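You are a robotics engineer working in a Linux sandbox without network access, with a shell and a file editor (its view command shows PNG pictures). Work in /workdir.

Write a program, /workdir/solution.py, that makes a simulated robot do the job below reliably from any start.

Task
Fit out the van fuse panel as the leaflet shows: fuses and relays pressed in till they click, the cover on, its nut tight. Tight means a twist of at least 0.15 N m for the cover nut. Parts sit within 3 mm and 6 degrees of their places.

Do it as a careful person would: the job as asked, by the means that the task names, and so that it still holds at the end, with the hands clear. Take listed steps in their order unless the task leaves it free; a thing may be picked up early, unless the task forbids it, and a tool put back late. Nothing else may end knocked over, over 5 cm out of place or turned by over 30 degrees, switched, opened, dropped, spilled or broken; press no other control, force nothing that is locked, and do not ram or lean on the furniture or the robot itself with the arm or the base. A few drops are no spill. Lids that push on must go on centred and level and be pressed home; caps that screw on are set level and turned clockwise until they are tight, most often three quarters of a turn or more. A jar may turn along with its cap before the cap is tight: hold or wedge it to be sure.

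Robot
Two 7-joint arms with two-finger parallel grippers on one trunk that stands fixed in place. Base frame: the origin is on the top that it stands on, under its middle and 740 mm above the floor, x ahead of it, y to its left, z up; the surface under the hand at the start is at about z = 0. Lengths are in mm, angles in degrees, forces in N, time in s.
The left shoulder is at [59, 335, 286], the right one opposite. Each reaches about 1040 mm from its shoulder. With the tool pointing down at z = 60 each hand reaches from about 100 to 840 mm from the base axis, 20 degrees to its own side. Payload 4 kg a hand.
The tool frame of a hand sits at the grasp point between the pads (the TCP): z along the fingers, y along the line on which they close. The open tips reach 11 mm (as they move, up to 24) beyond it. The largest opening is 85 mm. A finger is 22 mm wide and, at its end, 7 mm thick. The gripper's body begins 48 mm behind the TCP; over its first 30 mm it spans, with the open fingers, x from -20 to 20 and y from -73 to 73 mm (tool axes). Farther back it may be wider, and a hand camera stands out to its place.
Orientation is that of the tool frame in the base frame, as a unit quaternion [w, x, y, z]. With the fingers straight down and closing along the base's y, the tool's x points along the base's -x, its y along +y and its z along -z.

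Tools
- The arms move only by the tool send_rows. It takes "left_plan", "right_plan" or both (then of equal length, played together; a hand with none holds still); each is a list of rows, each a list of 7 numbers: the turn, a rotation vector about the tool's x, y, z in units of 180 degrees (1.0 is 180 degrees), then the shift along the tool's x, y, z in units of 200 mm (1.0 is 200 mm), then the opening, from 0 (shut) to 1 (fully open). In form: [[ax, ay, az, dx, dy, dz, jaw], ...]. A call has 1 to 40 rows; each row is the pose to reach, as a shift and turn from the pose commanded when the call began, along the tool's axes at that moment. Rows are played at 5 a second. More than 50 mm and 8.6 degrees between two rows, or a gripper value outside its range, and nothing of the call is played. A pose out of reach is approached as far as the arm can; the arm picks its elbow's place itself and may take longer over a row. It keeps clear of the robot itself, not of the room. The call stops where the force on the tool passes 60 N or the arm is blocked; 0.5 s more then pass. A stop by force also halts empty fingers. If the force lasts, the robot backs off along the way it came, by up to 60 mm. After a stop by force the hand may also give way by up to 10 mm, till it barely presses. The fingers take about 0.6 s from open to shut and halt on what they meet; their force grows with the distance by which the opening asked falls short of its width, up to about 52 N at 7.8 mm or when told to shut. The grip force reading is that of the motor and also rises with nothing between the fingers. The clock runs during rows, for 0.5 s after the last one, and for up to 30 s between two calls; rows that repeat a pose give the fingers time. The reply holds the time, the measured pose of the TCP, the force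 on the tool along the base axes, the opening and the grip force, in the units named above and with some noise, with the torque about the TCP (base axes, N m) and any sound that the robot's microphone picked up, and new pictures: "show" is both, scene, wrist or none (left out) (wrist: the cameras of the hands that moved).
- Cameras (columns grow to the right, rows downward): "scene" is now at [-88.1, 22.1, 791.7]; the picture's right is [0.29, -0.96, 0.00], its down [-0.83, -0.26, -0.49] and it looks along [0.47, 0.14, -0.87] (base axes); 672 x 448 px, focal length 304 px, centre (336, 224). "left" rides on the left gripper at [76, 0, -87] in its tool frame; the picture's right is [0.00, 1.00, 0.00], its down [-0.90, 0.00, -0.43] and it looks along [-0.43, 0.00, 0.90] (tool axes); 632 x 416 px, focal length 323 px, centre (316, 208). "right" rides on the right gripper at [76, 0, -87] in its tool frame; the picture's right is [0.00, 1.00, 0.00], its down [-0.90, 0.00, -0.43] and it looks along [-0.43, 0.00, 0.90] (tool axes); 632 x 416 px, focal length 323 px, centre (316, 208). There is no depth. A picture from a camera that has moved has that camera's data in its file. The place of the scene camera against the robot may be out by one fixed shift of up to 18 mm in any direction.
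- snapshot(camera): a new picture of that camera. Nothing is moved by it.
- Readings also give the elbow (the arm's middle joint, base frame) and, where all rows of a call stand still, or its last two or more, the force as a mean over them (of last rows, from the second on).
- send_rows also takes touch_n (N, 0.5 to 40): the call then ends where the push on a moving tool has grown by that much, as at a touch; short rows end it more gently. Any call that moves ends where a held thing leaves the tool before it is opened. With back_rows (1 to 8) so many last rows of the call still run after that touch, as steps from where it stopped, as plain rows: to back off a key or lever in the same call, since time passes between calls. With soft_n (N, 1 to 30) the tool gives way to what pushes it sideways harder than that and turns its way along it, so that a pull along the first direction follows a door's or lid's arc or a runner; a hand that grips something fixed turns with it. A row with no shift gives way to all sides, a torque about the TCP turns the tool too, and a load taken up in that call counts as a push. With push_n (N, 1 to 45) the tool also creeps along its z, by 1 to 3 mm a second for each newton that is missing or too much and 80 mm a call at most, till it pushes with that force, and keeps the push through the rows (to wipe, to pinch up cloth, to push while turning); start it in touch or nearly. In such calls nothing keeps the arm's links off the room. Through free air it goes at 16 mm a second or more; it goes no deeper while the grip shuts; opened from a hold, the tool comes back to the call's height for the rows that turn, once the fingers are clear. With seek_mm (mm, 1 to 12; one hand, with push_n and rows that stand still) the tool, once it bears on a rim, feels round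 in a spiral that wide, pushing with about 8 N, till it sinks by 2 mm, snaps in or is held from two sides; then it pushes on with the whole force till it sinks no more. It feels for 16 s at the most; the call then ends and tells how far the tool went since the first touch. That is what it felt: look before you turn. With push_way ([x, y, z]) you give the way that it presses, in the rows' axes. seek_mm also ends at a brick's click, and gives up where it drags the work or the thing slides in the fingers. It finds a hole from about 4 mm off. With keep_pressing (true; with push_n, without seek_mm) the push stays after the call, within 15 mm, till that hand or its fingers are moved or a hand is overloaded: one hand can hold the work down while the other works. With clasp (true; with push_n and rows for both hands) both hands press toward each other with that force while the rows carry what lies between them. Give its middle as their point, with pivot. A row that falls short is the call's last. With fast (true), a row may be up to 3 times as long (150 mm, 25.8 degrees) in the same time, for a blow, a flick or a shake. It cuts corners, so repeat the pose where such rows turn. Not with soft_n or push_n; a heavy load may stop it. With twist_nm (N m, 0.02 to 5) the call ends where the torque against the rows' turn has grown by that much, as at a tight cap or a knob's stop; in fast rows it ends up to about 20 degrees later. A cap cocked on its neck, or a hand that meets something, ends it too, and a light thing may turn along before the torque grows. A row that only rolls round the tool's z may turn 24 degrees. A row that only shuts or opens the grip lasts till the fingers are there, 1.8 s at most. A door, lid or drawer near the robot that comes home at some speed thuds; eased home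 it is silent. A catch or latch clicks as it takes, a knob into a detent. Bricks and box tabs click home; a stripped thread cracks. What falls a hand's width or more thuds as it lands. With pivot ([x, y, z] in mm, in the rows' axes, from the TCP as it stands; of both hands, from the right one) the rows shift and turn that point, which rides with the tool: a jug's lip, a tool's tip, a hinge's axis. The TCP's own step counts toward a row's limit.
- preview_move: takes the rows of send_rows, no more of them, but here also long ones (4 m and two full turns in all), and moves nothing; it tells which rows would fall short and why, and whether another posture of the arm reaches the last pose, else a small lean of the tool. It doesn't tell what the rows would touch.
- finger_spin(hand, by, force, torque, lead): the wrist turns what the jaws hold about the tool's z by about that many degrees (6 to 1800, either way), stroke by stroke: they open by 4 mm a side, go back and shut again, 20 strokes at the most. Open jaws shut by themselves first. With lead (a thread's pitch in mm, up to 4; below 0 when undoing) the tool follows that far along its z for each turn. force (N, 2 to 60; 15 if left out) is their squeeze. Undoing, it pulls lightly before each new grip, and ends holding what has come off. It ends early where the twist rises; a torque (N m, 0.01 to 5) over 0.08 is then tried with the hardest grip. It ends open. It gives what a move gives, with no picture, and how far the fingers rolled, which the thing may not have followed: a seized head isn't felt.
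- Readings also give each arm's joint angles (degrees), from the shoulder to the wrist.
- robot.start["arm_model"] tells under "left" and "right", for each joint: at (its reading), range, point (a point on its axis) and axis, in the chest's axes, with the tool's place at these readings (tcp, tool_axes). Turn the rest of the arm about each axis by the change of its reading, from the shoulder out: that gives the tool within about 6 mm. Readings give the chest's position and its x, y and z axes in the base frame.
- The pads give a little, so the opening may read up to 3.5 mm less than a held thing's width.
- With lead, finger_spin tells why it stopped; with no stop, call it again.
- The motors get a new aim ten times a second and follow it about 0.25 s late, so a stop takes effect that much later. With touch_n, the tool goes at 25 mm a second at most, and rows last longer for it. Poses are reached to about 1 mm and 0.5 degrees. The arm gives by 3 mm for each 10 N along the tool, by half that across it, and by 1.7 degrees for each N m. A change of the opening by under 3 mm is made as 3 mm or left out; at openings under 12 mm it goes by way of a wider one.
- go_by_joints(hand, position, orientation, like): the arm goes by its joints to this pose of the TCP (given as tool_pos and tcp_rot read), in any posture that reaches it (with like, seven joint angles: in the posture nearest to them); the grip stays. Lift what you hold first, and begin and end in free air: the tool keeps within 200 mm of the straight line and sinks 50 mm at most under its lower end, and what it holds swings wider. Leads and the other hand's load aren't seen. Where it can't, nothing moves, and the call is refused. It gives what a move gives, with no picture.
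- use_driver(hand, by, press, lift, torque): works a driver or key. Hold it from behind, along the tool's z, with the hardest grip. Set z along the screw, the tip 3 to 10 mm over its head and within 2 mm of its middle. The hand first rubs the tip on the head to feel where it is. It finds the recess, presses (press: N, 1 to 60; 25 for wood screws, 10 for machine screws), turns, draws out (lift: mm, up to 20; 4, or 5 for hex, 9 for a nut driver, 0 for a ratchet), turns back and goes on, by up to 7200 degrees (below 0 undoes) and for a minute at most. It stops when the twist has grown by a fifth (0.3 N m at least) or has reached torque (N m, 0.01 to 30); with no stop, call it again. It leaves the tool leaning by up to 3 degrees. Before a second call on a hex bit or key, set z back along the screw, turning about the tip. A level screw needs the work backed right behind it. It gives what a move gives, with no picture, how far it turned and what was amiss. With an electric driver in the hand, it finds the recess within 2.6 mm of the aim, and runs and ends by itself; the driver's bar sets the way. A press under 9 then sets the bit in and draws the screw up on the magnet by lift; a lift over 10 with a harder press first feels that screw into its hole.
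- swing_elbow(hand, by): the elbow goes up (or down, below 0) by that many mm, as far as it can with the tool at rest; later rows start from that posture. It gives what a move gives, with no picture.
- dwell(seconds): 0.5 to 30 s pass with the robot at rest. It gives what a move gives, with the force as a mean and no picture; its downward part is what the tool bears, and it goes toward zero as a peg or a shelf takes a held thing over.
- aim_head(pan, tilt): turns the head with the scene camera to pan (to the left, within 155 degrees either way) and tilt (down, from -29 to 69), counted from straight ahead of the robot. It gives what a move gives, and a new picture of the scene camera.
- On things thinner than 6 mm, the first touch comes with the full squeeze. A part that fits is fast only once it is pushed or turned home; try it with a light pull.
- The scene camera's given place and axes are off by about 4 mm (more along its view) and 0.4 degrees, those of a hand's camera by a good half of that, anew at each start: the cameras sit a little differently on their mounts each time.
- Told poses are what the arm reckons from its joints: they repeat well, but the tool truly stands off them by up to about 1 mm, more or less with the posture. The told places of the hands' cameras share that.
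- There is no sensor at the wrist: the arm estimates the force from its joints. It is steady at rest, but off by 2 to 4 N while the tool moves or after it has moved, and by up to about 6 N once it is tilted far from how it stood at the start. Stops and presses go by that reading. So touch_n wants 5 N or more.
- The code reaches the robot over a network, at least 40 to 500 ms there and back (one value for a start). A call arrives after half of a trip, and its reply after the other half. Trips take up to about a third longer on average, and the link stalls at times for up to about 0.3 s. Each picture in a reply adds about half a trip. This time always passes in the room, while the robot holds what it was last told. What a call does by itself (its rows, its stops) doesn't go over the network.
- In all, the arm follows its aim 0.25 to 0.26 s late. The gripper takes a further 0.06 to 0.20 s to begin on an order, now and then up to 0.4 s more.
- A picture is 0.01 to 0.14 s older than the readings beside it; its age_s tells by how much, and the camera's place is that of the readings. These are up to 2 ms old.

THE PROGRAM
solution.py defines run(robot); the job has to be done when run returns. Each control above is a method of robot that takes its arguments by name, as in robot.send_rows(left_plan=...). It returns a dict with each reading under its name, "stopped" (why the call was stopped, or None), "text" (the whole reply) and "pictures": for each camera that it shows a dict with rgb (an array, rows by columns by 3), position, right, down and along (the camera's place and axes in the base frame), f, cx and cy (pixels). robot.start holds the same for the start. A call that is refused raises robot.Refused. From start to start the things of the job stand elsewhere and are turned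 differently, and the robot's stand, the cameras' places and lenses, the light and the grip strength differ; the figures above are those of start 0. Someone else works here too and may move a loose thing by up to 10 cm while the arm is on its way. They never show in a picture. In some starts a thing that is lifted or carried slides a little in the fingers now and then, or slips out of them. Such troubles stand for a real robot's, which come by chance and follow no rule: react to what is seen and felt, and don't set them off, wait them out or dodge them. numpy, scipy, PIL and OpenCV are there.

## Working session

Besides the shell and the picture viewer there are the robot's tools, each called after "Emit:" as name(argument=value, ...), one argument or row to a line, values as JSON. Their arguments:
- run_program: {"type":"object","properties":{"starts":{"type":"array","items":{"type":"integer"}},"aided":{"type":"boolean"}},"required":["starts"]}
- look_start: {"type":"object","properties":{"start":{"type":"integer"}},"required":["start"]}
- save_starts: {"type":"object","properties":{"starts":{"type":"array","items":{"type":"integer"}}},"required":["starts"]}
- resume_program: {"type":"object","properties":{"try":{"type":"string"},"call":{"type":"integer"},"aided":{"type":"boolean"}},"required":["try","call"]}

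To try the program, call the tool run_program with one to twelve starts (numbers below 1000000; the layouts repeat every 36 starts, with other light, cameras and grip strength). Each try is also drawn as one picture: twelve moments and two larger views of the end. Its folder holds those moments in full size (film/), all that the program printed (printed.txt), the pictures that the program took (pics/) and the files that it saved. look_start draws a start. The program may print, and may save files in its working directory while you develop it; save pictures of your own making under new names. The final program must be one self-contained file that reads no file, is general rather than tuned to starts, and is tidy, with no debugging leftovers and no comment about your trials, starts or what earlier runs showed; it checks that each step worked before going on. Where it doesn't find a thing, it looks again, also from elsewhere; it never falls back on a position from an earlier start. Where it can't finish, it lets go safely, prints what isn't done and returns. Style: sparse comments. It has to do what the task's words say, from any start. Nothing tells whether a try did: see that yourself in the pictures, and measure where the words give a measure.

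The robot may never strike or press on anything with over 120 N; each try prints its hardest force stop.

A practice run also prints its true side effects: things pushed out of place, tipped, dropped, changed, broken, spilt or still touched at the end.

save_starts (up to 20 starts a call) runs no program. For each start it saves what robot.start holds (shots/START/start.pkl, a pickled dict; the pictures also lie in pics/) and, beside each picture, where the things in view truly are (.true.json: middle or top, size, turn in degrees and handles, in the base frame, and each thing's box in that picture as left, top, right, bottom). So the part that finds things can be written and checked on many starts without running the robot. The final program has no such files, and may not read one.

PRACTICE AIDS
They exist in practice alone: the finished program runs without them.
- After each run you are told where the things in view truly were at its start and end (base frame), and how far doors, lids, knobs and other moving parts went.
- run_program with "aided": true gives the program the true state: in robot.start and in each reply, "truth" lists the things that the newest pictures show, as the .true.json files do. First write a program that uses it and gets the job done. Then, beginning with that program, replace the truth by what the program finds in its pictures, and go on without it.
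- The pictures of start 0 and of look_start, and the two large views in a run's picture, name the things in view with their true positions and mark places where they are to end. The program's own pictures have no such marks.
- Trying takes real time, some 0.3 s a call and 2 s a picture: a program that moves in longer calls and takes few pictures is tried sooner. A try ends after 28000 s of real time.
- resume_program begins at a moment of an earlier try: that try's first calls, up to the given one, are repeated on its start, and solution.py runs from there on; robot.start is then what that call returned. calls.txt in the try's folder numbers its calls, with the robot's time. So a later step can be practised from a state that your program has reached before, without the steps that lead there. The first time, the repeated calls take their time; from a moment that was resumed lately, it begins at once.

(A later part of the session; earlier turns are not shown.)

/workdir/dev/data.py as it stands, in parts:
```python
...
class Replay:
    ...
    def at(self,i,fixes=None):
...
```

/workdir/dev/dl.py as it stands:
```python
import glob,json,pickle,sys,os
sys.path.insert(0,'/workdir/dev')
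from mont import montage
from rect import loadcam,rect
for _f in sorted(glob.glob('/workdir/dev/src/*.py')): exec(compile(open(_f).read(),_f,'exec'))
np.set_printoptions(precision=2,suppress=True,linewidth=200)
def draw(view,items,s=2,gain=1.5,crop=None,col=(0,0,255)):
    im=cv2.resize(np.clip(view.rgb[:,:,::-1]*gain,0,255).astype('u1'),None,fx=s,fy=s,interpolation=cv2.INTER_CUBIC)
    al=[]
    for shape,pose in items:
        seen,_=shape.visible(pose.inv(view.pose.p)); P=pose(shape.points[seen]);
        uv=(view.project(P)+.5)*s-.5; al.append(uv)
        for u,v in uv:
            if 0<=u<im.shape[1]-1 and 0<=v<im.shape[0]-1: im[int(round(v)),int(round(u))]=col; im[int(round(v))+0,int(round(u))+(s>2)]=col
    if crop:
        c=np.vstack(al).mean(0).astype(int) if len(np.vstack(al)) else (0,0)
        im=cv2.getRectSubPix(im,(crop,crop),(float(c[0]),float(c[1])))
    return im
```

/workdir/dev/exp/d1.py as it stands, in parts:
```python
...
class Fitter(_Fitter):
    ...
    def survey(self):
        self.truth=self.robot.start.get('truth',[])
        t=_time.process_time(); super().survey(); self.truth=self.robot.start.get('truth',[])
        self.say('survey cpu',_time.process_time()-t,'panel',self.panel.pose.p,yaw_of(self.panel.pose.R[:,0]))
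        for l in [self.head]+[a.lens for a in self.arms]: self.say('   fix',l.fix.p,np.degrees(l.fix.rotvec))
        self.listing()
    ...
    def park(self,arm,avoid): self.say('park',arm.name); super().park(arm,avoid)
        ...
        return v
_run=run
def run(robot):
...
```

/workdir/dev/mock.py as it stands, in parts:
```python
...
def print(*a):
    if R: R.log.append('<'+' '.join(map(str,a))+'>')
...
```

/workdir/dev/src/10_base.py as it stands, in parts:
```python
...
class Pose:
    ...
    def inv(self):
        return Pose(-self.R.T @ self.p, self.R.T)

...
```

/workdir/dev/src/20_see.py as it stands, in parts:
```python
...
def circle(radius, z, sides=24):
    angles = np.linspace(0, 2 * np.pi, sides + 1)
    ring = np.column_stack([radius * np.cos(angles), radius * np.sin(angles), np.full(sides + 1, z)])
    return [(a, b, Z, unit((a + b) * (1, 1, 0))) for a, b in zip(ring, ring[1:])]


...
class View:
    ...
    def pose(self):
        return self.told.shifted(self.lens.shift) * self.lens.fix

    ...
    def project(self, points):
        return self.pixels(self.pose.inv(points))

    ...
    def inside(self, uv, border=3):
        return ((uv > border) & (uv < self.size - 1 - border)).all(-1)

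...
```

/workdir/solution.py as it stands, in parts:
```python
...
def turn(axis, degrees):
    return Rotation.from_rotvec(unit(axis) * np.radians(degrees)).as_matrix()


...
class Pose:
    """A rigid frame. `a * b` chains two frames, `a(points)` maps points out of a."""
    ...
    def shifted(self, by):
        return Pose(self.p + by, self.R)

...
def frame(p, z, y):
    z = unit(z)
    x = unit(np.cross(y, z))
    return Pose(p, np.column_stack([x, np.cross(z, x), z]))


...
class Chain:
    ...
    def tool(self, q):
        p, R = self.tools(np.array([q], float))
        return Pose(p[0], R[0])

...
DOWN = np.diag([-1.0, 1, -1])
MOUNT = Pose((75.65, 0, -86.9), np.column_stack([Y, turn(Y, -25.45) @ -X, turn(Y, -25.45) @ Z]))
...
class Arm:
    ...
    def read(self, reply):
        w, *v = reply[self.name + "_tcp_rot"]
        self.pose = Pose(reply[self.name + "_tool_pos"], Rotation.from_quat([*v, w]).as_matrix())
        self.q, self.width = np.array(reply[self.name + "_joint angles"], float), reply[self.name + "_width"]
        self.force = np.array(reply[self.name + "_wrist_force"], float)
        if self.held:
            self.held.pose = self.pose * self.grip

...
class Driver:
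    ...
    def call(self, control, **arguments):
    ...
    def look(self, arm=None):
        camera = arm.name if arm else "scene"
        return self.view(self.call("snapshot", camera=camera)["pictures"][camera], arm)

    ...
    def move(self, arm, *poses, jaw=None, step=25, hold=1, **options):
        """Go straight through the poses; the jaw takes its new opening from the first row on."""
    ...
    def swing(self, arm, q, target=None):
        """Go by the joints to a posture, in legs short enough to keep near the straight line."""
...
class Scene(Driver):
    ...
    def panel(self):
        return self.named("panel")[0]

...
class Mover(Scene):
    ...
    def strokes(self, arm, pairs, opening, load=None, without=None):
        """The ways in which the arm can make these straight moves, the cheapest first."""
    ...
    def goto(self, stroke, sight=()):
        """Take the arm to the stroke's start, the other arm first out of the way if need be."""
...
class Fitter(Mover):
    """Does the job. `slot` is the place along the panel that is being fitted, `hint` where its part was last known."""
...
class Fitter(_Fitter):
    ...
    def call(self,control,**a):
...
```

View /workdir/runs/021_start22/film.png

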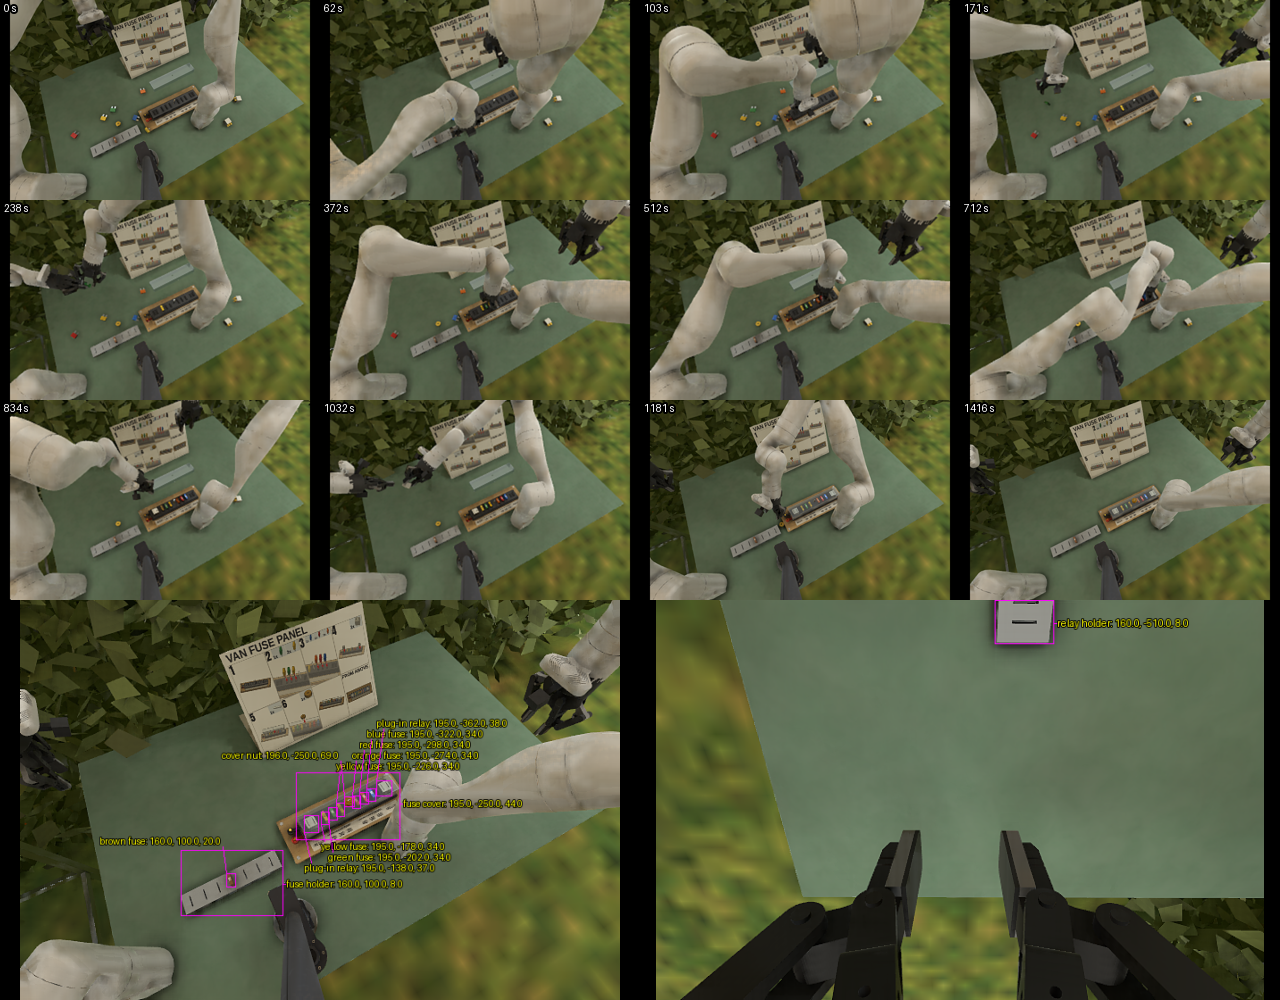

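```bash
cd /workdir/dev; export OMP_NUM_THREADS=1 OPENBLAS_NUM_THREADS=1; cat > c22.py <<'EOF'
from data import *
R=Replay('021_start22')
P=np.array([520,-300,400.])
out=[]
for i in range(len(R.rec)):
    v=R.at(i)
    uv=v.project(P)
    if v.pose.inv(P)[2]>100 and v.inside(uv,20): out.append((i,v.n,v.arm and v.arm.name,v.pose.p.round(),uv.round()))
for o in out: print(o)
ims=[]
for i,*_ in [o for o in out if o[2]][:5]+[o for o in out if not o[2]][:1]:
    v=R.at(i); im=np.ascontiguousarray(np.clip(v.rgb[:,:,::-1]*1.5,0,255).astype('u1'))
    cv2.circle(im,tuple(int(c) for c in v.project(P)),6,(0,0,255)); ims.append(cv2.resize(im,(632,416)))
while len(ims)%3: ims.append(ims[0]*0)
cv2.imwrite('/workdir/view/a.png',np.vstack([np.hstack(ims[i:i+3]) for i in range(0,len(ims),3)]))
EOF
python3 c22.py
```

```text
Traceback (most recent call last):
  File "/workdir/dev/c22.py", line 15, in <module>
    cv2.imwrite('/workdir/view/a.png',np.vstack([np.hstack(ims[i:i+3]) for i in range(0,len(ims),3)]))
                                      ~~~~~~~~~^^^^^^^^^^^^^^^^^^^^^^^^^^^^^^^^^^^^^^^^^^^^^^^^^^^^^^
ValueError: need at least one array to concatenate
```

View /workdir/view/a.png

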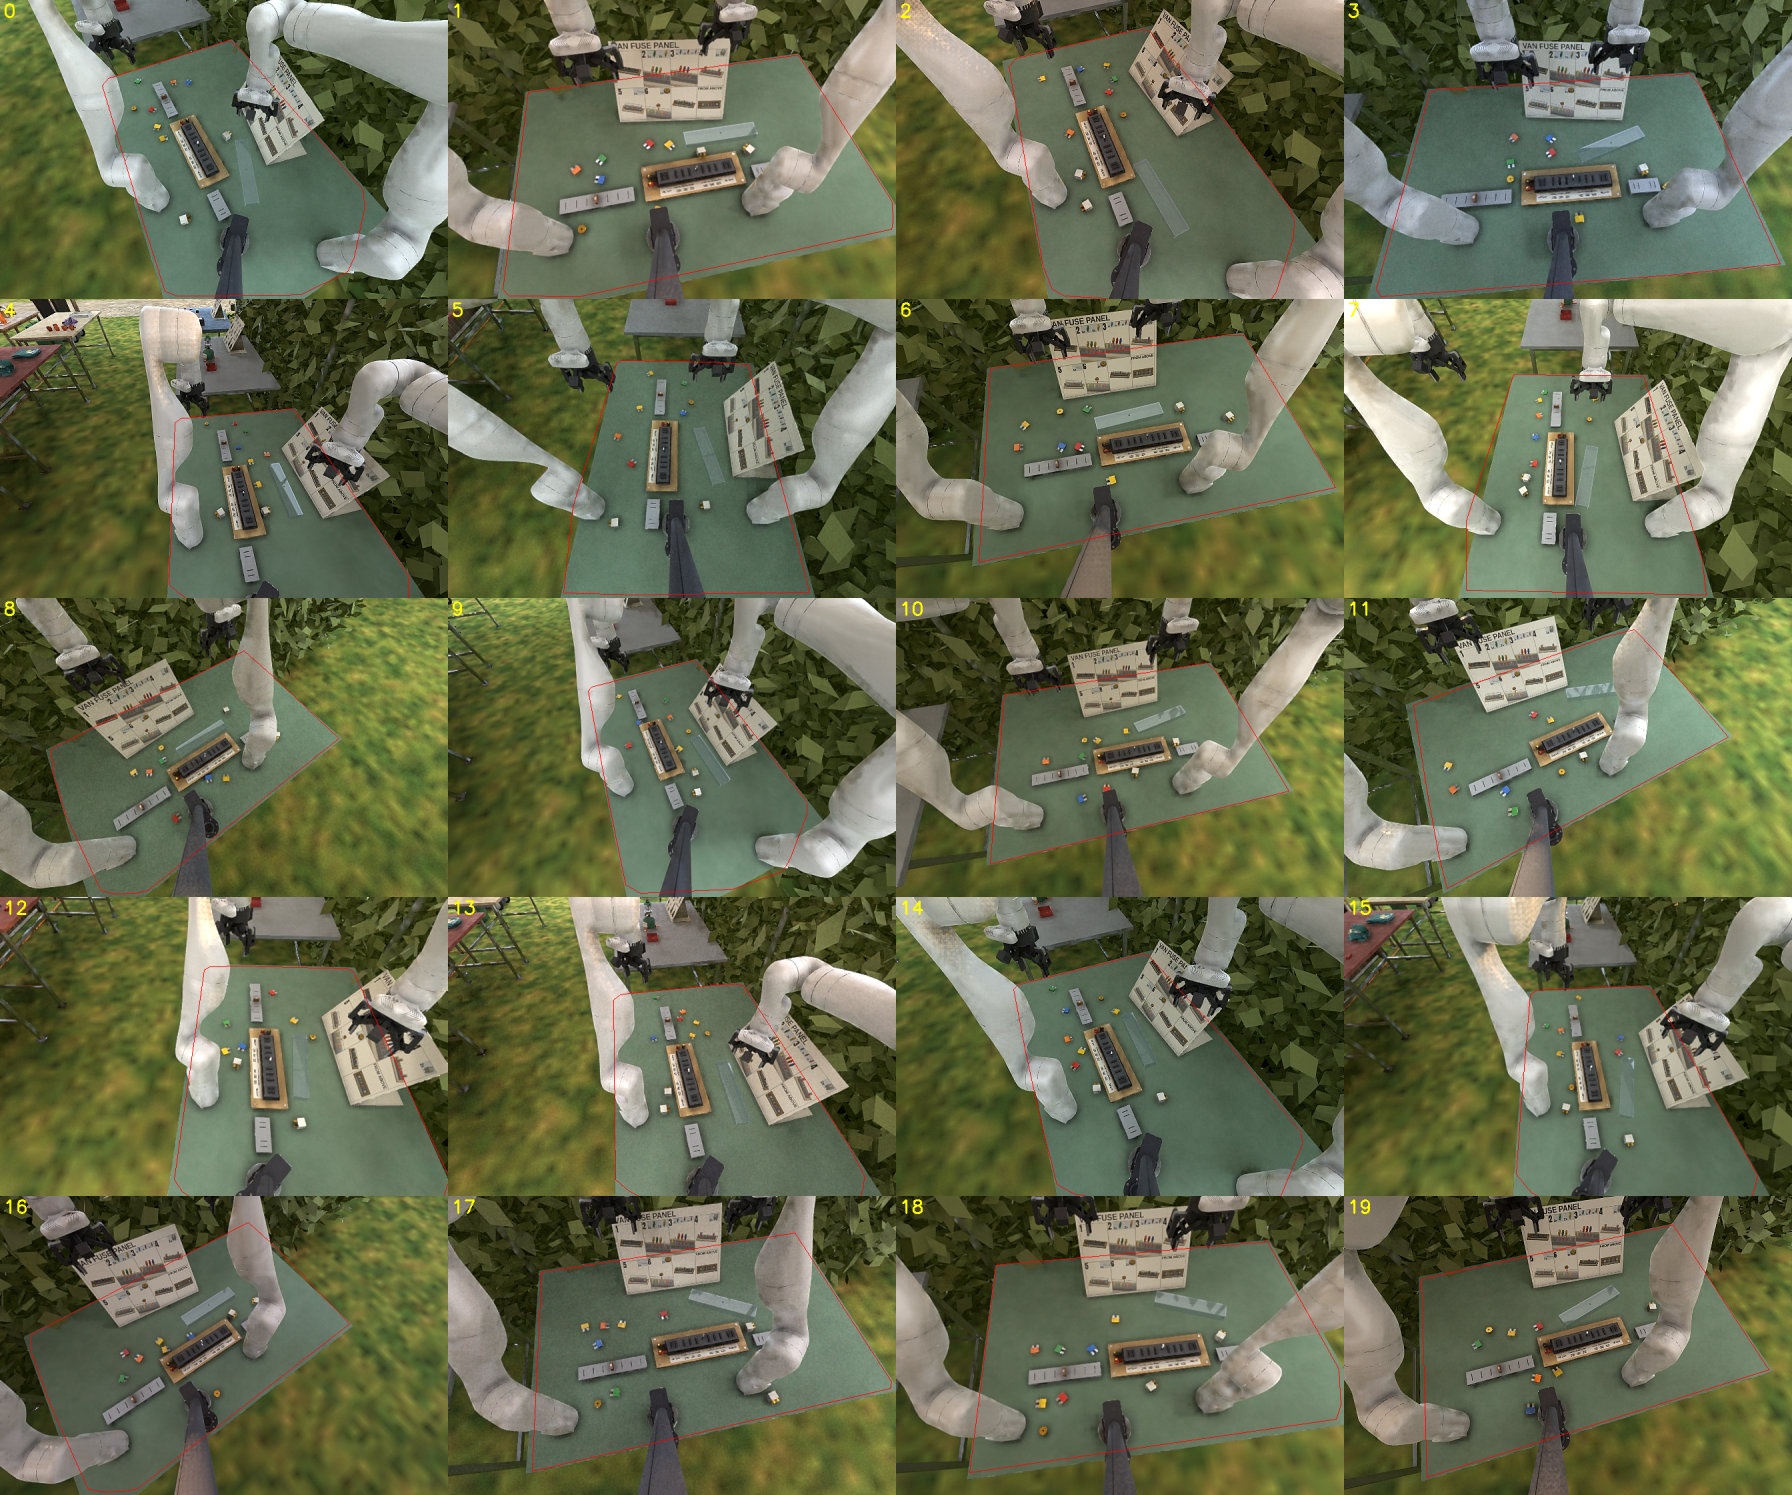

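```bash
cd /workdir/dev; cat > exp/e8.py <<'EOF'

def run(robot):
    D=Fitter(robot); L,R=D.arms
    def save(n,r,c='scene'): cv2.imwrite(n+'.png',np.clip(r['pictures'][c]['rgb'][:,:,::-1]*1.3,0,255).astype('u1'))
    for a in D.arms: D.move(a,a.aim.shifted(120*Z))
    D.swing(L,np.array([59.4,36.1,89.7,100.8,-36.4,81.1,-143.3]))
    for pan,tilt in ((0,10),(-40,10),(-30,-25)):
        save(f'h{pan}_{tilt}',robot.aim_head(pan=pan,tilt=tilt))
    robot.aim_head(pan=-30,tilt=30)
    q0=R.q; q1=np.array([53.69,44.11,67.9,111.01,-27.9,90.26,-149.32])
    for k,s in enumerate(np.linspace(0.1,1,10)):
        q=q0+(q1-q0)*s; P=R.chain.tool(q); x,y,z,w=Rotation.from_matrix(P.R).as_quat().tolist()
        r=D.call('go_by_joints',hand='right',position=P.p.tolist(),orientation=[w,x,y,z],like=q.tolist())
        print(k,R.q,R.pose.p,R.force,r['right_torque'],r['stopped'],[l for l in r['text'].split('\n') if 'leant' in l])
        if k>=5: save(f'm{k}',robot.snapshot(camera='scene'))
    print(r['text'])
EOF
cat src/[1-8]*.py exp/common.py exp/e8.py > ../solution.py
```

```text
(no output)
```

Emit:
run_program(
  starts=[22],
  aided=true,
)

```text
start 22: the program ran to its end; ended at 37 s after 22 calls; force stops 0; side effects: none; picture: runs/022_start22/film.png
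truly, at the start (base frame, mm): fuse cover middle [357.0, -332.0, 18.0], turned -88.0 degrees; yellow fuse middle [131.0, -59.0, 17.0], turned 105.0 degrees; green fuse middle [332.0, 56.0, 5.0], turned -30.0 degrees; yellow fuse middle [310.0, 117.0, 5.0], turned -42.0 degrees; orange fuse middle [362.0, -137.0, 5.0], turned -12.0 degrees; red fuse middle [291.0, 279.0, 5.0], turned -56.0 degrees; blue fuse middle [225.0, -35.0, 5.0], turned -135.0 degrees; plug-in relay middle [-23.0, -448.0, 14.0], turned -179.0 degrees; plug-in relay middle [61.0, -577.0, 14.0], turned 66.0 degrees; cover nut middle [238.0, 60.0, 7.0], turned 159.0 degrees; leaflet middle [572.0, -319.0, 133.0], turned -88.0 degrees
truly, at the end (base frame, mm): fuse cover middle [357.0, -332.0, 18.0], turned -88.0 degrees; yellow fuse middle [131.0, -59.0, 17.0], turned 105.0 degrees; orange fuse middle [362.0, -137.0, 5.0], turned -12.0 degrees; blue fuse middle [225.0, -35.0, 5.0], turned -135.0 degrees; plug-in relay middle [61.0, -577.0, 14.0], turned 66.0 degrees; leaflet middle [572.0, -319.0, 133.0], turned -88.0 degrees; relay holder middle [160.0, -510.0, 8.0], turned -90.0 degrees; fuse holder middle [160.0, 100.0, 8.0], turned -90.0 degrees
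0 [  -0.6   28.3   44.    59.7  -18.8  103.3 -140.6] [ 490.4 -512.6  390.7] [-1.   2.2 -1.7] [-0.41, -0.13, 0.01] None []
1 [   5.5   30.    46.5   65.5  -19.5  101.7 -141.9] [ 487.8 -474.3  354.5] [ 0.8  2.1 -0.5] [-0.36, 0.11, 0.02] None []
2 [  11.8   31.6   49.4   71.4  -20.6  100.  -142.8] [ 477.9 -436.9  321.7] [1.3 3.2 0.1] [-0.52, 0.29, 0.13] None []
3 [  17.5   33.3   51.6   77.   -21.6   98.7 -144.1] [ 463.1 -400.5  291.5] [-0.5  0.8  0.7] [0.0, -0.12, -0.01] None []
4 [  23.5   35.2   54.5   82.6  -22.8   97.5 -144.6] [ 441.9 -366.8  264.4] [2.  1.1 0.5] [-0.2, 0.32, 0.1] None []
5 [  29.6   36.9   57.3   88.4  -23.8   95.8 -145.7] [ 416.5 -337.2  240. ] [0.6 0.8 0.4] [-0.25, 0.03, -0.02] None []
6 [  35.6   38.5   59.7   94.2  -24.8   94.2 -146.8] [ 386.4 -309.3  218.4] [ 1.4 -0.4  0. ] [0.0, 0.28, 0.03] None []
7 [  41.7   40.2   63.   100.1  -25.9   92.9 -147.5] [ 352.6 -288.   201. ] [2.3 0.9 0. ] [-0.19, 0.39, 0.1] None ['the right wrist leant on something, up to 22 N']
8 [  47.9   42.1   65.2  105.6  -26.8   91.3 -148.5] [ 318.5 -266.5  183.9] [-0.1  1.4 -0.4] [-0.23, 0.12, 0.16] None ['the right wrist leant on something, up to 19 N']
9 [  53.6   44.    68.   111.2  -27.9   90.1 -149.2] [ 282.  -252.2  171.4] [ 1.4  1.1 -0.6] [-0.18, 0.26, 0.13] None []
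clock: 37.0
left_tool_pos: [449.9, 299.9, 260.6]
left_tcp_rot: [0.001, 0.0, 1.0, 0.001]
left_wrist_force: [0.2, -2.0, 1.4]
left_torque: [0.27, 0.19, 0.08]
left_width: 85.1
left_finger_force: 0.1
left_joint angles: [59.6, 35.8, 89.7, 101.0, -36.3, 80.8, -143.4]
left_elbow: [197.1, 118.9, 623.1]
right_tool_pos: [282.0, -252.2, 171.4]
right_tcp_rot: [-0.307, 0.0, 0.952, 0.001]
right_wrist_force: [1.4, 1.1, -0.6]
right_torque: [-0.18, 0.26, 0.13]
right_width: 85.1
right_finger_force: 0.1
right_joint angles: [53.6, 44.0, 68.0, 111.2, -27.9, 90.1, -149.2]
right_elbow: [243.1, -96.9, 585.0]
chest position: [0.0, -0.2, 286.0]
chest axes: [[1.0, 0.0, 0.0], [0.0, 1.0, 0.0], [0.0, 0.0, 1.0]]
head pan, tilt: [-30.1, 29.9]
```

```bash
cd /workdir/runs/022_start22; ls; python3 -c "
import cv2,numpy as np
n=['h0_10','h-40_10','h-30_-25','m6','m7','m8']
I=[cv2.imread(x+'.png') for x in n]
cv2.imwrite('/workdir/view/a.png',np.vstack([np.hstack(I[:3]),np.hstack(I[3:])]))"
```

```text
calls.txt
film
film.png
h-30_-25.png
h-40_10.png
h0_10.png
m5.png
m6.png
m7.png
m8.png
m9.png
pics
printed.txt
solution.py
```

View /workdir/view/a.png

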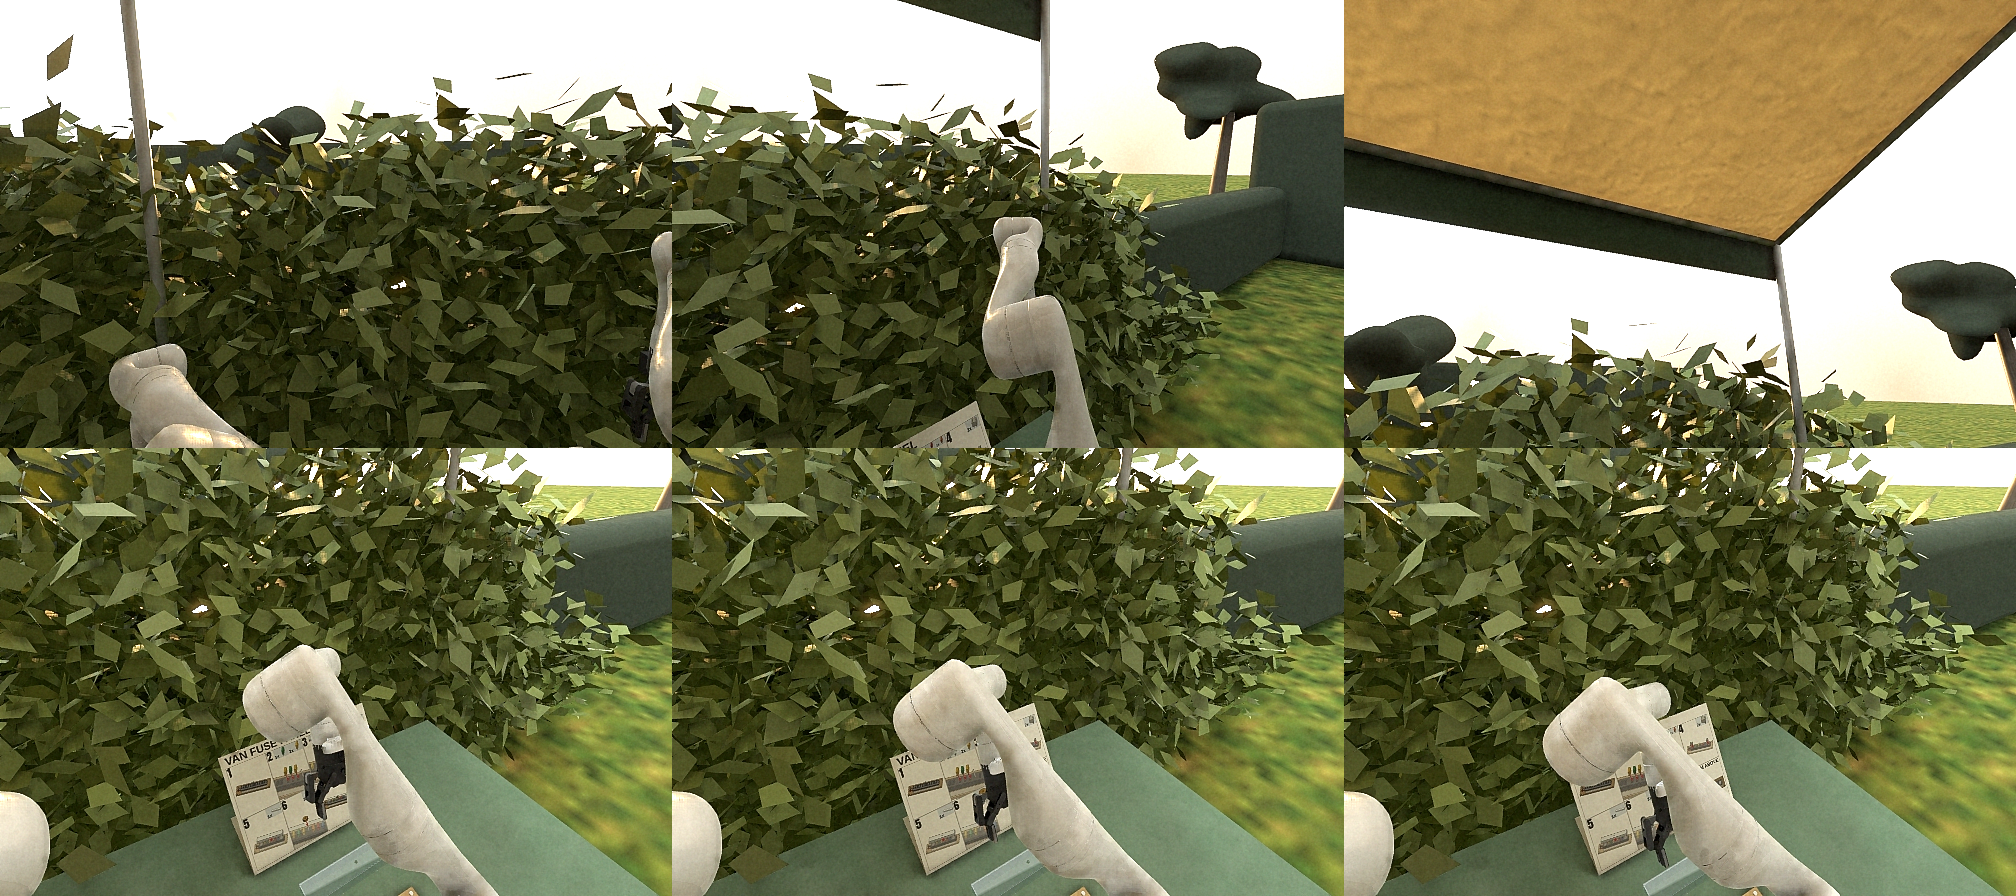

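```bash
cd /workdir/dev; cat > exp/e8.py <<'EOF'

def run(robot):
    D=Fitter(robot); L,R=D.arms
    D.survey()
    P=D.panel.pose
    print('table in panel frame',P.inv(np.c_[D.table,np.zeros(len(D.table))]).round().tolist())
    out=P.R[:,1]
    D.walls.append((P*Pose((0,700,0)),np.array([1500,300,1500]),0))
    for arm in D.arms: D.park(arm,np.array([(250, 0, 200, 250)]))
    k=0
    for arm,s in ((L,1),(R,-1)):
        for z in (380,520):
            poses=[]
            for x in range(-600,601,100):
                for roll in (0,90,180,270):
                    for sg in (1,-1):
                        if x*sg>=0: continue
                        poses.append(P*Pose((x,250,z),frame((0,0,0),(sg,0.25,0),-Z).R@turn(Z,roll))*MOUNT.inv)
            st=D.strokes(arm,[(p,p) for p in poses],85)
            st.sort(key=lambda s:s.cost-0.2*abs(P.inv(s.start.p)[0]))
            for s_ in st[:3]:
                try: D.goto(s_)
                except Failed as e: print(e); continue
                v=D.look(arm); print(arm.name,P.inv(v.pose.p))
                im=np.ascontiguousarray(np.clip(v.rgb[:,:,::-1]*1.3,0,255).astype('u1')); cv2.imwrite(f'v{k}.png',im); k+=1
                break
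            D.park(arm,np.array([(250, 0, 200, 250)]))
    pickle.dump(Fitter.records,open('records.pkl','wb'))
EOF
python3 - <<'EOF'
s=open('/workdir/dev/exp/d1.py').read()
open('/workdir/dev/exp/d1_nomain.py','w').write(s[:s.index('_run=run')])
EOF
cat src/[1-8]*.py exp/common.py exp/d1_nomain.py exp/e8.py > ../solution.py
```

```text
(no output)
```

Emit:
run_program(
  starts=[22],
  aided=true,
)

```text
start 22: the program ran to its end; ended at 101 s after 39 calls; force stops 0; side effects: none; picture: runs/023_start22/film.png
truly, at the start (base frame, mm): fuse cover middle [357.0, -332.0, 18.0], turned -88.0 degrees; yellow fuse middle [131.0, -59.0, 17.0], turned 105.0 degrees; green fuse middle [332.0, 56.0, 5.0], turned -30.0 degrees; yellow fuse middle [310.0, 117.0, 5.0], turned -42.0 degrees; orange fuse middle [362.0, -137.0, 5.0], turned -12.0 degrees; red fuse middle [291.0, 279.0, 5.0], turned -56.0 degrees; blue fuse middle [225.0, -35.0, 5.0], turned -135.0 degrees; plug-in relay middle [-23.0, -448.0, 14.0], turned -179.0 degrees; plug-in relay middle [61.0, -577.0, 14.0], turned 66.0 degrees; cover nut middle [238.0, 60.0, 7.0], turned 159.0 degrees; leaflet middle [572.0, -319.0, 133.0], turned -88.0 degrees
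truly, at the end (base frame, mm): fuse cover middle [357.0, -332.0, 18.0], turned -88.0 degrees; yellow fuse middle [131.0, -59.0, 17.0], turned 105.0 degrees; green fuse middle [332.0, 56.0, 5.0], turned -30.0 degrees; yellow fuse middle [310.0, 117.0, 5.0], turned -42.0 degrees; orange fuse middle [362.0, -137.0, 5.0], turned -12.0 degrees; red fuse middle [291.0, 279.0, 5.0], turned -56.0 degrees; blue fuse middle [225.0, -35.0, 5.0], turned -135.0 degrees; plug-in relay middle [-23.0, -448.0, 14.0], turned -179.0 degrees; plug-in relay middle [61.0, -577.0, 14.0], turned 66.0 degrees; cover nut middle [238.0, 60.0, 7.0], turned 159.0 degrees; leaflet middle [572.0, -319.0, 133.0], turned -88.0 degrees; relay holder middle [160.0, -510.0, 8.0], turned -90.0 degrees
 [133.06 -61.76  23.35] up [0. 0. 1.] sharp 0.35 fit 0.59 d [ 2.06 -2.76  0.  ] yaw 6.0
[18 40s]        nut [122.93 -40.35   7.  ] up [0. 0. 1.] sharp 0.12 fit 0.67 d [-115.07 -100.35    0.  ] yaw 61.1
table in panel frame [[408.0, 506.0, 1.0], [-631.0, 484.0, 1.0], [-654.0, -136.0, 0.0], [-632.0, -189.0, 0.0], [-429.0, -276.0, 0.0], [-189.0, -335.0, 0.0], [651.0, -333.0, 1.0], [649.0, 147.0, 1.0], [628.0, 507.0, 1.0]]
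[18 40s] park left
[19 49s]    . go_by_joints left {} p [449.5 449.9 260.1] F [ 0.2 -1.6 -0.6] w 85.1 | stops so far: 1
[19 49s] park right
[20 53s]    . go_by_joints right {} p [ 450.5 -450.3  260.1] F [ 0.3  3.  -0.4] w 85.1 | stops so far: 1
[21 58s]    . go_by_joints left {} p [473.6 241.4 410.7] F [-1.  -1.4 -0.4] w 85.1 | stops so far: 1
left [-601.69  251.38  378.81]
[22 58s] park left
[23 61s]    . go_by_joints left {} p [378.5 316.4 373.9] F [ 0.  -2.6  0.1] w 85.1 | stops so far: 1
[24 63s]    . go_by_joints left {} p [300.2 450.  400.4] F [ 0.6 -2.  -1. ] w 85.1 | stops so far: 1
[25 67s]    . go_by_joints left {} p [473.8 241.1 550.5] F [ 0.8 -2.  -0.5] w 85.1 | stops so far: 1
left [-601.51  251.38  518.87]
[26 67s] park left
[27 71s]    . go_by_joints left {} p [449.6 450.  399.6] F [-1.  -3.5 -0.3] w 85.1 | stops so far: 1
[28 74s]    . go_by_joints right {} p [ 450.9 -516.1  195.7] F [-1.5  3.1  0.8] w 85.1 | stops so far: 1
[29 77s]    . go_by_joints right {} p [ 419.9 -626.3  227.7] F [-2.3  2.6  0.5] w 85.1 | stops so far: 1
[30 80s]    . go_by_joints right {} p [ 439.9 -736.2  379. ] F [-4.4  3.3  2.2] w 85.1 | stops so far: 1
right [602.88 249.87 380.2 ]
[31 80s] park right
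[32 83s]    . go_by_joints right {} p [ 460.4 -642.9  343.2] F [-3.8  1.4  2.4] w 85.1 | stops so far: 1
[33 85s]    . go_by_joints right {} p [ 449.6 -649.6  400.5] F [ 0.9  2.7 -1.3] w 85.1 | stops so far: 1
[34 92s]    . go_by_joints right {} p [ 440.5 -735.7  519.1] F [-5.3  4.7  1.3] w 85.1 | stops so far: 1
the right arm didn't get through: None
[35 94s]    . go_by_joints right {} p [ 457.8 -705.5  488.1] F [-5.5  1.6  1.7] w 85.1 | stops so far: 1
[36 95s]    . go_by_joints right {} p [ 440.7 -636.3  519.3] F [-5.5  1.3  0.5] w 85.1 | stops so far: 1
the right arm didn't get through: None
[37 97s]    . go_by_joints right {} p [ 440.7 -636.4  519.4] F [-4.3  2.5  1.9] w 85.1 | stops so far: 1
right [503.01 250.41 520.48]
[38 97s] park right
[39 101s]    . go_by_joints right {} p [ 449.9 -650.2  259.8] F [-0.5  2.8  1.3] w 85.1 | stops so far: 1
```

```bash
cd /workdir/runs/023_start22; head -12 printed.txt | cut -c1-250; python3 -c "
import cv2,numpy as np
I=[cv2.imread(f'v{x}.png') for x in range(4)]
cv2.imwrite('/workdir/view/a.png',np.vstack([np.hstack(I[:2]),np.hstack(I[2:])]))"
```

```text
[1 2s]    . send_rows left {} p [541.2 -42.2 387.5] F [ 0.2 -2.3 -0.2] w 85.1 | left hand out of reach, approached as far as the arm can: row 5 (row 5: joint 6 at its end (1 is at the shoulder); short by 13.0 mm and 0.0 degrees)
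[5 4s] look_at [ 175.99 -251.67   34.  ]
[7 11s] look_at [ 175.99 -251.67   34.  ]
[9 20s] look_at [ 175.99 -251.67   34.  ]
[12 26s] look_at [ 175.99 -251.67   34.  ]
[12 26s] park left
[14 33s]    . go_by_joints right {} p [ 368.3 -295.4  207.8] F [ 0.7 -0.1  0.1] w 85.1 | the right wrist leant on something, up to 28 N | stops so far: 1 | stopped (right hand): the arm was blocked; the commanded pose is now the measured one
[14 33s] look_at [ 175.99 -251.67   34.  ]
[15 35s]    . go_by_joints right {} p [ 264.4 -251.6  124.8] F [ 2.   1.3 -0.3] w 85.1 | the right wrist leant on something, up to 12 N | stops so far: 1
[16 35s] look_at [ 175.99 -251.67   34.  ]
[17 40s]    . go_by_joints right {} p [ 158.1 -189.5  142.3] F [ 0.5  1.9 -0.5] w 85.1 | stops so far: 1
[18 40s] survey cpu 11.215620676 panel [ 194.69 -250.13   -0.53] -90.160929105542
```

View /workdir/view/a.png

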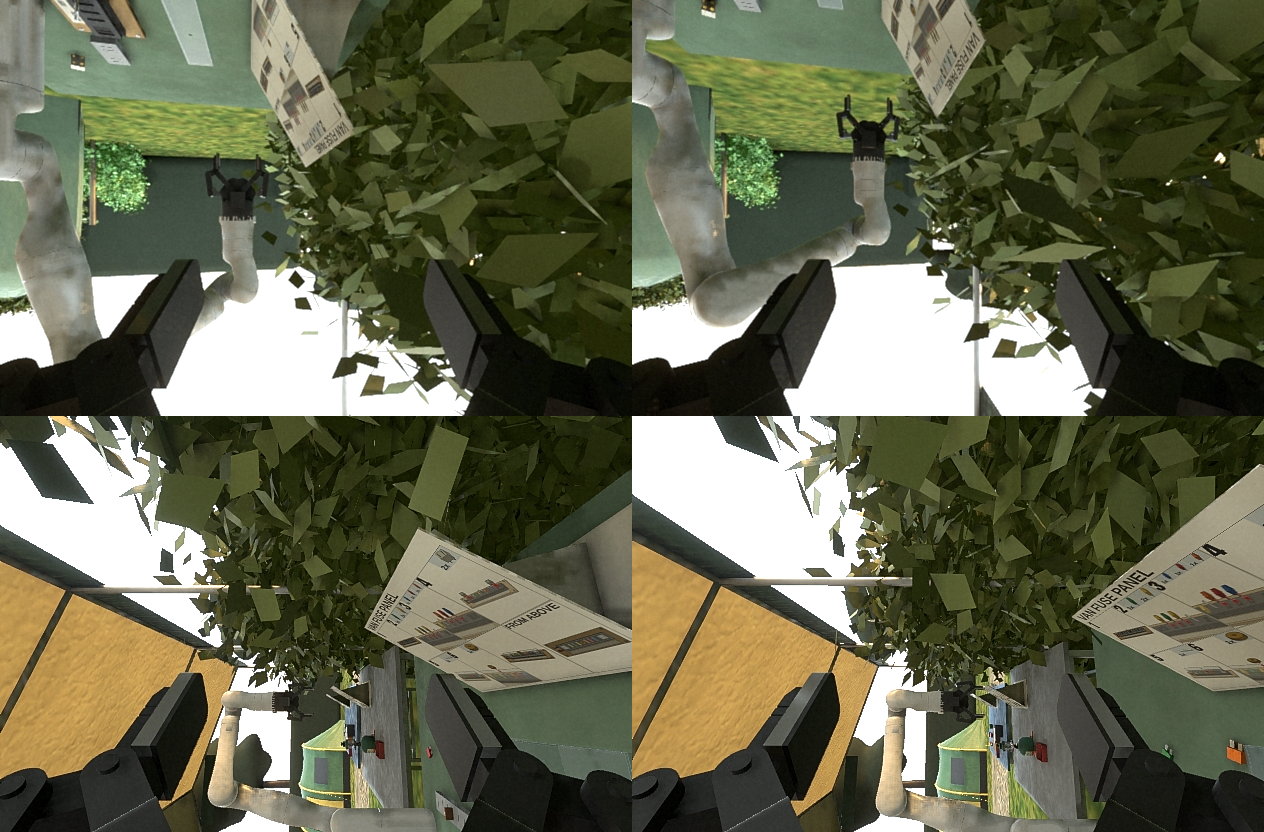

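```bash
cd /workdir/dev; cat > exp/e8.py <<'EOF'

def run(robot):
    D=Fitter(robot); L,R=D.arms
    def lean(r): return ''.join(l for l in r['text'].split('\n') if 'leant' in l)
    def go(q):
        P=R.chain.tool(q); x,y,z,w=Rotation.from_matrix(P.R).as_quat().tolist()
        r=D.call('go_by_joints',hand='right',position=P.p.tolist(),orientation=[w,x,y,z],like=q.tolist()); R.aim=R.pose
        print(R.q,R.pose.p,r['right_elbow'],r['stopped'],lean(r))
    for a in D.arms: D.move(a,a.aim.shifted(120*Z))
    D.swing(L,np.array([59.4,36.1,89.7,100.8,-36.4,81.1,-143.3]))
    q0=R.q; q1=np.array([53.69,44.11,67.9,111.01,-27.9,90.26,-149.32])
    for d in (35,0):
        print('joint 1 offset',d)
        for s in (0.3,0.6,0.7,0.73,0.76,0.79,0.82,0.85,0.88,0.91,1,0.8,0.6,0.3):
            go(q0+(q1-q0)*s+np.array([d,0,0,0,0,0,0]))
    R0=turn(Z,0)@DOWN
    st=D.strokes(R,[(p,p) for p in [Pose((300,-450,200),turn(Z,y)@DOWN) for y in (0,180)]],85)
    D.swing(R,st[0].q_start,st[0].start)
    for k,x in enumerate((300,350,400,450)):
        ys=np.arange(-450,-100,25)
        for y in ys[::1 if k%2==0 else -1]:
            r=D.move(R,Pose((x,y,200),R.aim.R),hold=0)
            if lean(r) or r['stopped']: print('sweep',R.pose.p,R.q,R.force,r['stopped'],lean(r))
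EOF
cat src/[1-8]*.py exp/common.py exp/e8.py > ../solution.py
```

```text
(no output)
```

Emit:
run_program(
  starts=[22],
  aided=true,
)

```text
start 22: the program ran to its end; ended at 101 s after 88 calls; force stops 3, the hardest at 90 N; side effects: none; picture: runs/024_start22/film.png
truly, at the start (base frame, mm): fuse cover middle [357.0, -332.0, 18.0], turned -88.0 degrees; yellow fuse middle [131.0, -59.0, 17.0], turned 105.0 degrees; green fuse middle [332.0, 56.0, 5.0], turned -30.0 degrees; yellow fuse middle [310.0, 117.0, 5.0], turned -42.0 degrees; orange fuse middle [362.0, -137.0, 5.0], turned -12.0 degrees; red fuse middle [291.0, 279.0, 5.0], turned -56.0 degrees; blue fuse middle [225.0, -35.0, 5.0], turned -135.0 degrees; plug-in relay middle [-23.0, -448.0, 14.0], turned -179.0 degrees; plug-in relay middle [61.0, -577.0, 14.0], turned 66.0 degrees; cover nut middle [238.0, 60.0, 7.0], turned 159.0 degrees; leaflet middle [572.0, -319.0, 133.0], turned -88.0 degrees
truly, at the end (base frame, mm): fuse cover middle [357.0, -332.0, 18.0], turned -88.0 degrees; yellow fuse middle [131.0, -59.0, 17.0], turned 105.0 degrees; green fuse middle [332.0, 56.0, 5.0], turned -30.0 degrees; yellow fuse middle [310.0, 117.0, 5.0], turned -42.0 degrees; orange fuse middle [362.0, -137.0, 5.0], turned -12.0 degrees; red fuse middle [291.0, 279.0, 5.0], turned -56.0 degrees; blue fuse middle [225.0, -35.0, 5.0], turned -135.0 degrees; plug-in relay middle [-23.0, -448.0, 14.0], turned -179.0 degrees; plug-in relay middle [61.0, -577.0, 14.0], turned 66.0 degrees; cover nut middle [238.0, 60.0, 7.0], turned 159.0 degrees; leaflet middle [572.0, -319.0, 133.0], turned -88.0 degrees; brown fuse middle [160.0, 100.0, 20.0], turned -90.0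 degrees; fuse holder middle [160.0, 100.0, 8.0], turned -90.0 degrees
0.7 -143. ] [ 464.3 -177.6  322.2] [223.0, -172.0, 639.9] None 
joint 1 offset 0
[  35.5   31.6   49.3   71.4  -20.4  100.1 -142.8] [ 484.8 -259.7  321.7] [247.0, -206.3, 642.1] stopped (right hand): the force on the tool passed its limit at 90 N (the readings are from after the stop); the commanded pose is now the measured one 
[  34.9   32.    50.8   76.4  -20.2   97.7 -144.5] [ 470.8 -280.6  299.8] [251.0, -207.0, 639.8] stopped (right hand): the force on the tool passed its limit at 60 N (the readings are from after the stop); the commanded pose is now the measured one 
[  35.2   38.7   59.7   94.   -25.    94.5 -146.5] [ 386.9 -309.7  218.3] [283.0, -183.0, 610.8] None 
[  36.9   38.7   59.7   95.8  -24.7   93.7 -147.4] [ 377.  -302.7  213.3] [279.0, -176.0, 610.9] None 
[  38.9   39.8   61.4   97.2  -25.5   93.9 -147.2] [ 368.2 -295.3  208.4] [278.1, -165.0, 605.9] None the right wrist leant on something, up to 13 N
[  40.7   40.2   62.9   99.2  -25.9   93.4 -147. ] [ 357.5 -291.2  203.5] [274.9, -157.2, 603.0] None the right wrist leant on something, up to 22 N
[  42.    39.    63.4  102.3  -25.    91.6 -146.6] [ 341.7 -292.8  200.9] [265.8, -156.0, 609.1] stopped (right hand): the arm was blocked; the commanded pose is now the measured one the right wrist leant on something, up to 24 N
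[  44.9   41.5   64.2  102.5  -26.3   92.3 -147.7] [ 336.9 -276.3  192.3] [267.0, -136.1, 597.1] None 
[  46.3   41.7   64.3  104.2  -26.4   91.8 -148.7] [ 326.2 -270.8  187.9] [262.8, -131.0, 596.1] None 
[  48.2   42.3   65.3  105.9  -26.9   91.5 -148.9] [ 315.3 -264.8  183.5] [257.8, -122.0, 592.9] None 
[  53.6   43.8   67.8  111.1  -27.8   90.1 -149.3] [ 281.8 -251.4  171.9] [243.0, -98.0, 586.1] None 
[  42.6   40.8   62.5  100.5  -25.8   93.4 -147.1] [ 345.8 -280.1  198.9] [271.1, -147.9, 601.1] stopped (right hand): the arm was blocked (hand on something outside); the commanded pose is now the measured one the right wrist leant on something, up to 63 N
[  42.6   40.6   62.4  100.5  -25.7   93.8 -146.8] [ 344.  -279.   200.1] [271.1, -147.9, 601.1] stopped (right hand): the arm was blocked (hand on something outside); the commanded pose is now the measured one the right wrist leant on something, up to 58 N
[  42.5   40.5   62.2  100.5  -25.6   94.2 -146.5] [ 342.4 -278.2  201.3] [271.0, -148.9, 602.1] stopped (right hand): the arm was blocked (hand on something outside); the commanded pose is now the measured one the right wrist leant on something, up to 62 N
```

```bash
cd /workdir; cut -c1-250 runs/024_start22/printed.txt | head -20;  cut -c1-250 runs/024_start22/printed.txt | tail -8; tail -5 runs/024_start22/calls.txt
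```

```text
joint 1 offset 35
[  25.4   30.4   49.3   65.7  -25.5  104.1 -141.4] [ 508.2 -303.3  357.4] [260.1, -242.9, 646.0] stopped (right hand): the force on the tool passed its limit at 71 N (the readings are from after the stop); the commanded pose is now the measured one 
[  64.    36.3   55.7   88.4  -23.2   95.3 -146.7] [ 355.6 -130.7  239.9] [178.0, -106.0, 622.0] None 
[  70.4   38.5   59.3   94.   -24.6   94.4 -147. ] [ 315.5 -125.2  218.8] [157.2, -82.0, 612.1] None 
[  71.8   38.6   59.3   95.8  -24.5   93.6 -147.9] [ 303.6 -125.6  212.6] [151.1, -79.0, 611.0] None 
[  73.9   39.3   60.7   97.5  -25.1   93.3 -147.8] [ 291.7 -124.9  207.5] [143.1, -71.9, 607.8] None 
[  75.7   39.9   61.6   99.2  -25.5   92.9 -148. ] [ 280.  -125.2  202.3] [136.1, -67.0, 604.9] None 
[  77.6   40.6   62.5  100.8  -25.8   92.7 -148.3] [ 267.5 -126.1  197.2] [127.9, -60.9, 602.0] None 
[  79.8   41.7   64.6  102.5  -26.7   92.7 -147.5] [ 256.  -126.7  192.6] [119.0, -51.8, 596.1] None 
[  81.3   41.7   64.6  104.5  -26.7   91.7 -148.1] [ 243.6 -128.9  187.6] [111.9, -51.0, 595.9] None 
[  83.    42.    64.6  106.   -26.6   91.1 -149.3] [ 231.3 -130.6  183.4] [104.0, -48.0, 595.0] None 
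[  88.6   43.7   67.4  111.1  -27.6   90.  -149.7] [ 196.3 -139.   171.7] [75.9, -35.1, 586.1] None 
[  76.4   40.3   61.9   99.5  -25.5   93.  -147.8] [ 276.4 -125.2  200.6] [134.0, -63.0, 603.1] None 
[  64.3   37.    56.6   88.   -23.5   96.  -146. ] [ 356.1 -130.9  239.9] [179.0, -102.0, 618.9] None 
[  46.1   31.9   48.9   70.7  -20.7  100.7 -143. ] [ 464.3 -177.6  322.2] [223.0, -172.0, 639.9] None 
joint 1 offset 0
[  35.5   31.6   49.3   71.4  -20.4  100.1 -142.8] [ 484.8 -259.7  321.7] [247.0, -206.3, 642.1] stopped (right hand): the force on the tool passed its limit at 90 N (the readings are from after the stop); the commanded pose is now the measured one 
[  34.9   32.    50.8   76.4  -20.2   97.7 -144.5] [ 470.8 -280.6  299.8] [251.0, -207.0, 639.8] stopped (right hand): the force on the tool passed its limit at 60 N (the readings are from after the stop); the commanded pose is now the measured one 
[  35.2   38.7   59.7   94.   -25.    94.5 -146.5] [ 386.9 -309.7  218.3] [283.0, -183.0, 610.8] None 
[  36.9   38.7   59.7   95.8  -24.7   93.7 -147.4] [ 377.  -302.7  213.3] [279.0, -176.0, 610.9] None 
[  42.    39.    63.4  102.3  -25.    91.6 -146.6] [ 341.7 -292.8  200.9] [265.8, -156.0, 609.1] stopped (right hand): the arm was blocked; the commanded pose is now the measured one the right wrist leant on something, up to 24 N
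[  44.9   41.5   64.2  102.5  -26.3   92.3 -147.7] [ 336.9 -276.3  192.3] [267.0, -136.1, 597.1] None 
[  46.3   41.7   64.3  104.2  -26.4   91.8 -148.7] [ 326.2 -270.8  187.9] [262.8, -131.0, 596.1] None 
[  48.2   42.3   65.3  105.9  -26.9   91.5 -148.9] [ 315.3 -264.8  183.5] [257.8, -122.0, 592.9] None 
[  53.6   43.8   67.8  111.1  -27.8   90.1 -149.3] [ 281.8 -251.4  171.9] [243.0, -98.0, 586.1] None 
[  42.6   40.8   62.5  100.5  -25.8   93.4 -147.1] [ 345.8 -280.1  198.9] [271.1, -147.9, 601.1] stopped (right hand): the arm was blocked (hand on something outside); the commanded pose is now the measured one the right wrist leant on something, up 
[  42.6   40.6   62.4  100.5  -25.7   93.8 -146.8] [ 344.  -279.   200.1] [271.1, -147.9, 601.1] stopped (right hand): the arm was blocked (hand on something outside); the commanded pose is now the measured one the right wrist leant on something, up 
[  42.5   40.5   62.2  100.5  -25.6   94.2 -146.5] [ 342.4 -278.2  201.3] [271.0, -148.9, 602.1] stopped (right hand): the arm was blocked (hand on something outside); the commanded pose is now the measured one the right wrist leant on something, up 
84 97.8 s send_rows
85 98.6 s send_rows
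86 99.4 s send_rows
87 100.2 s send_rows
88 101.0 s send_rows
```

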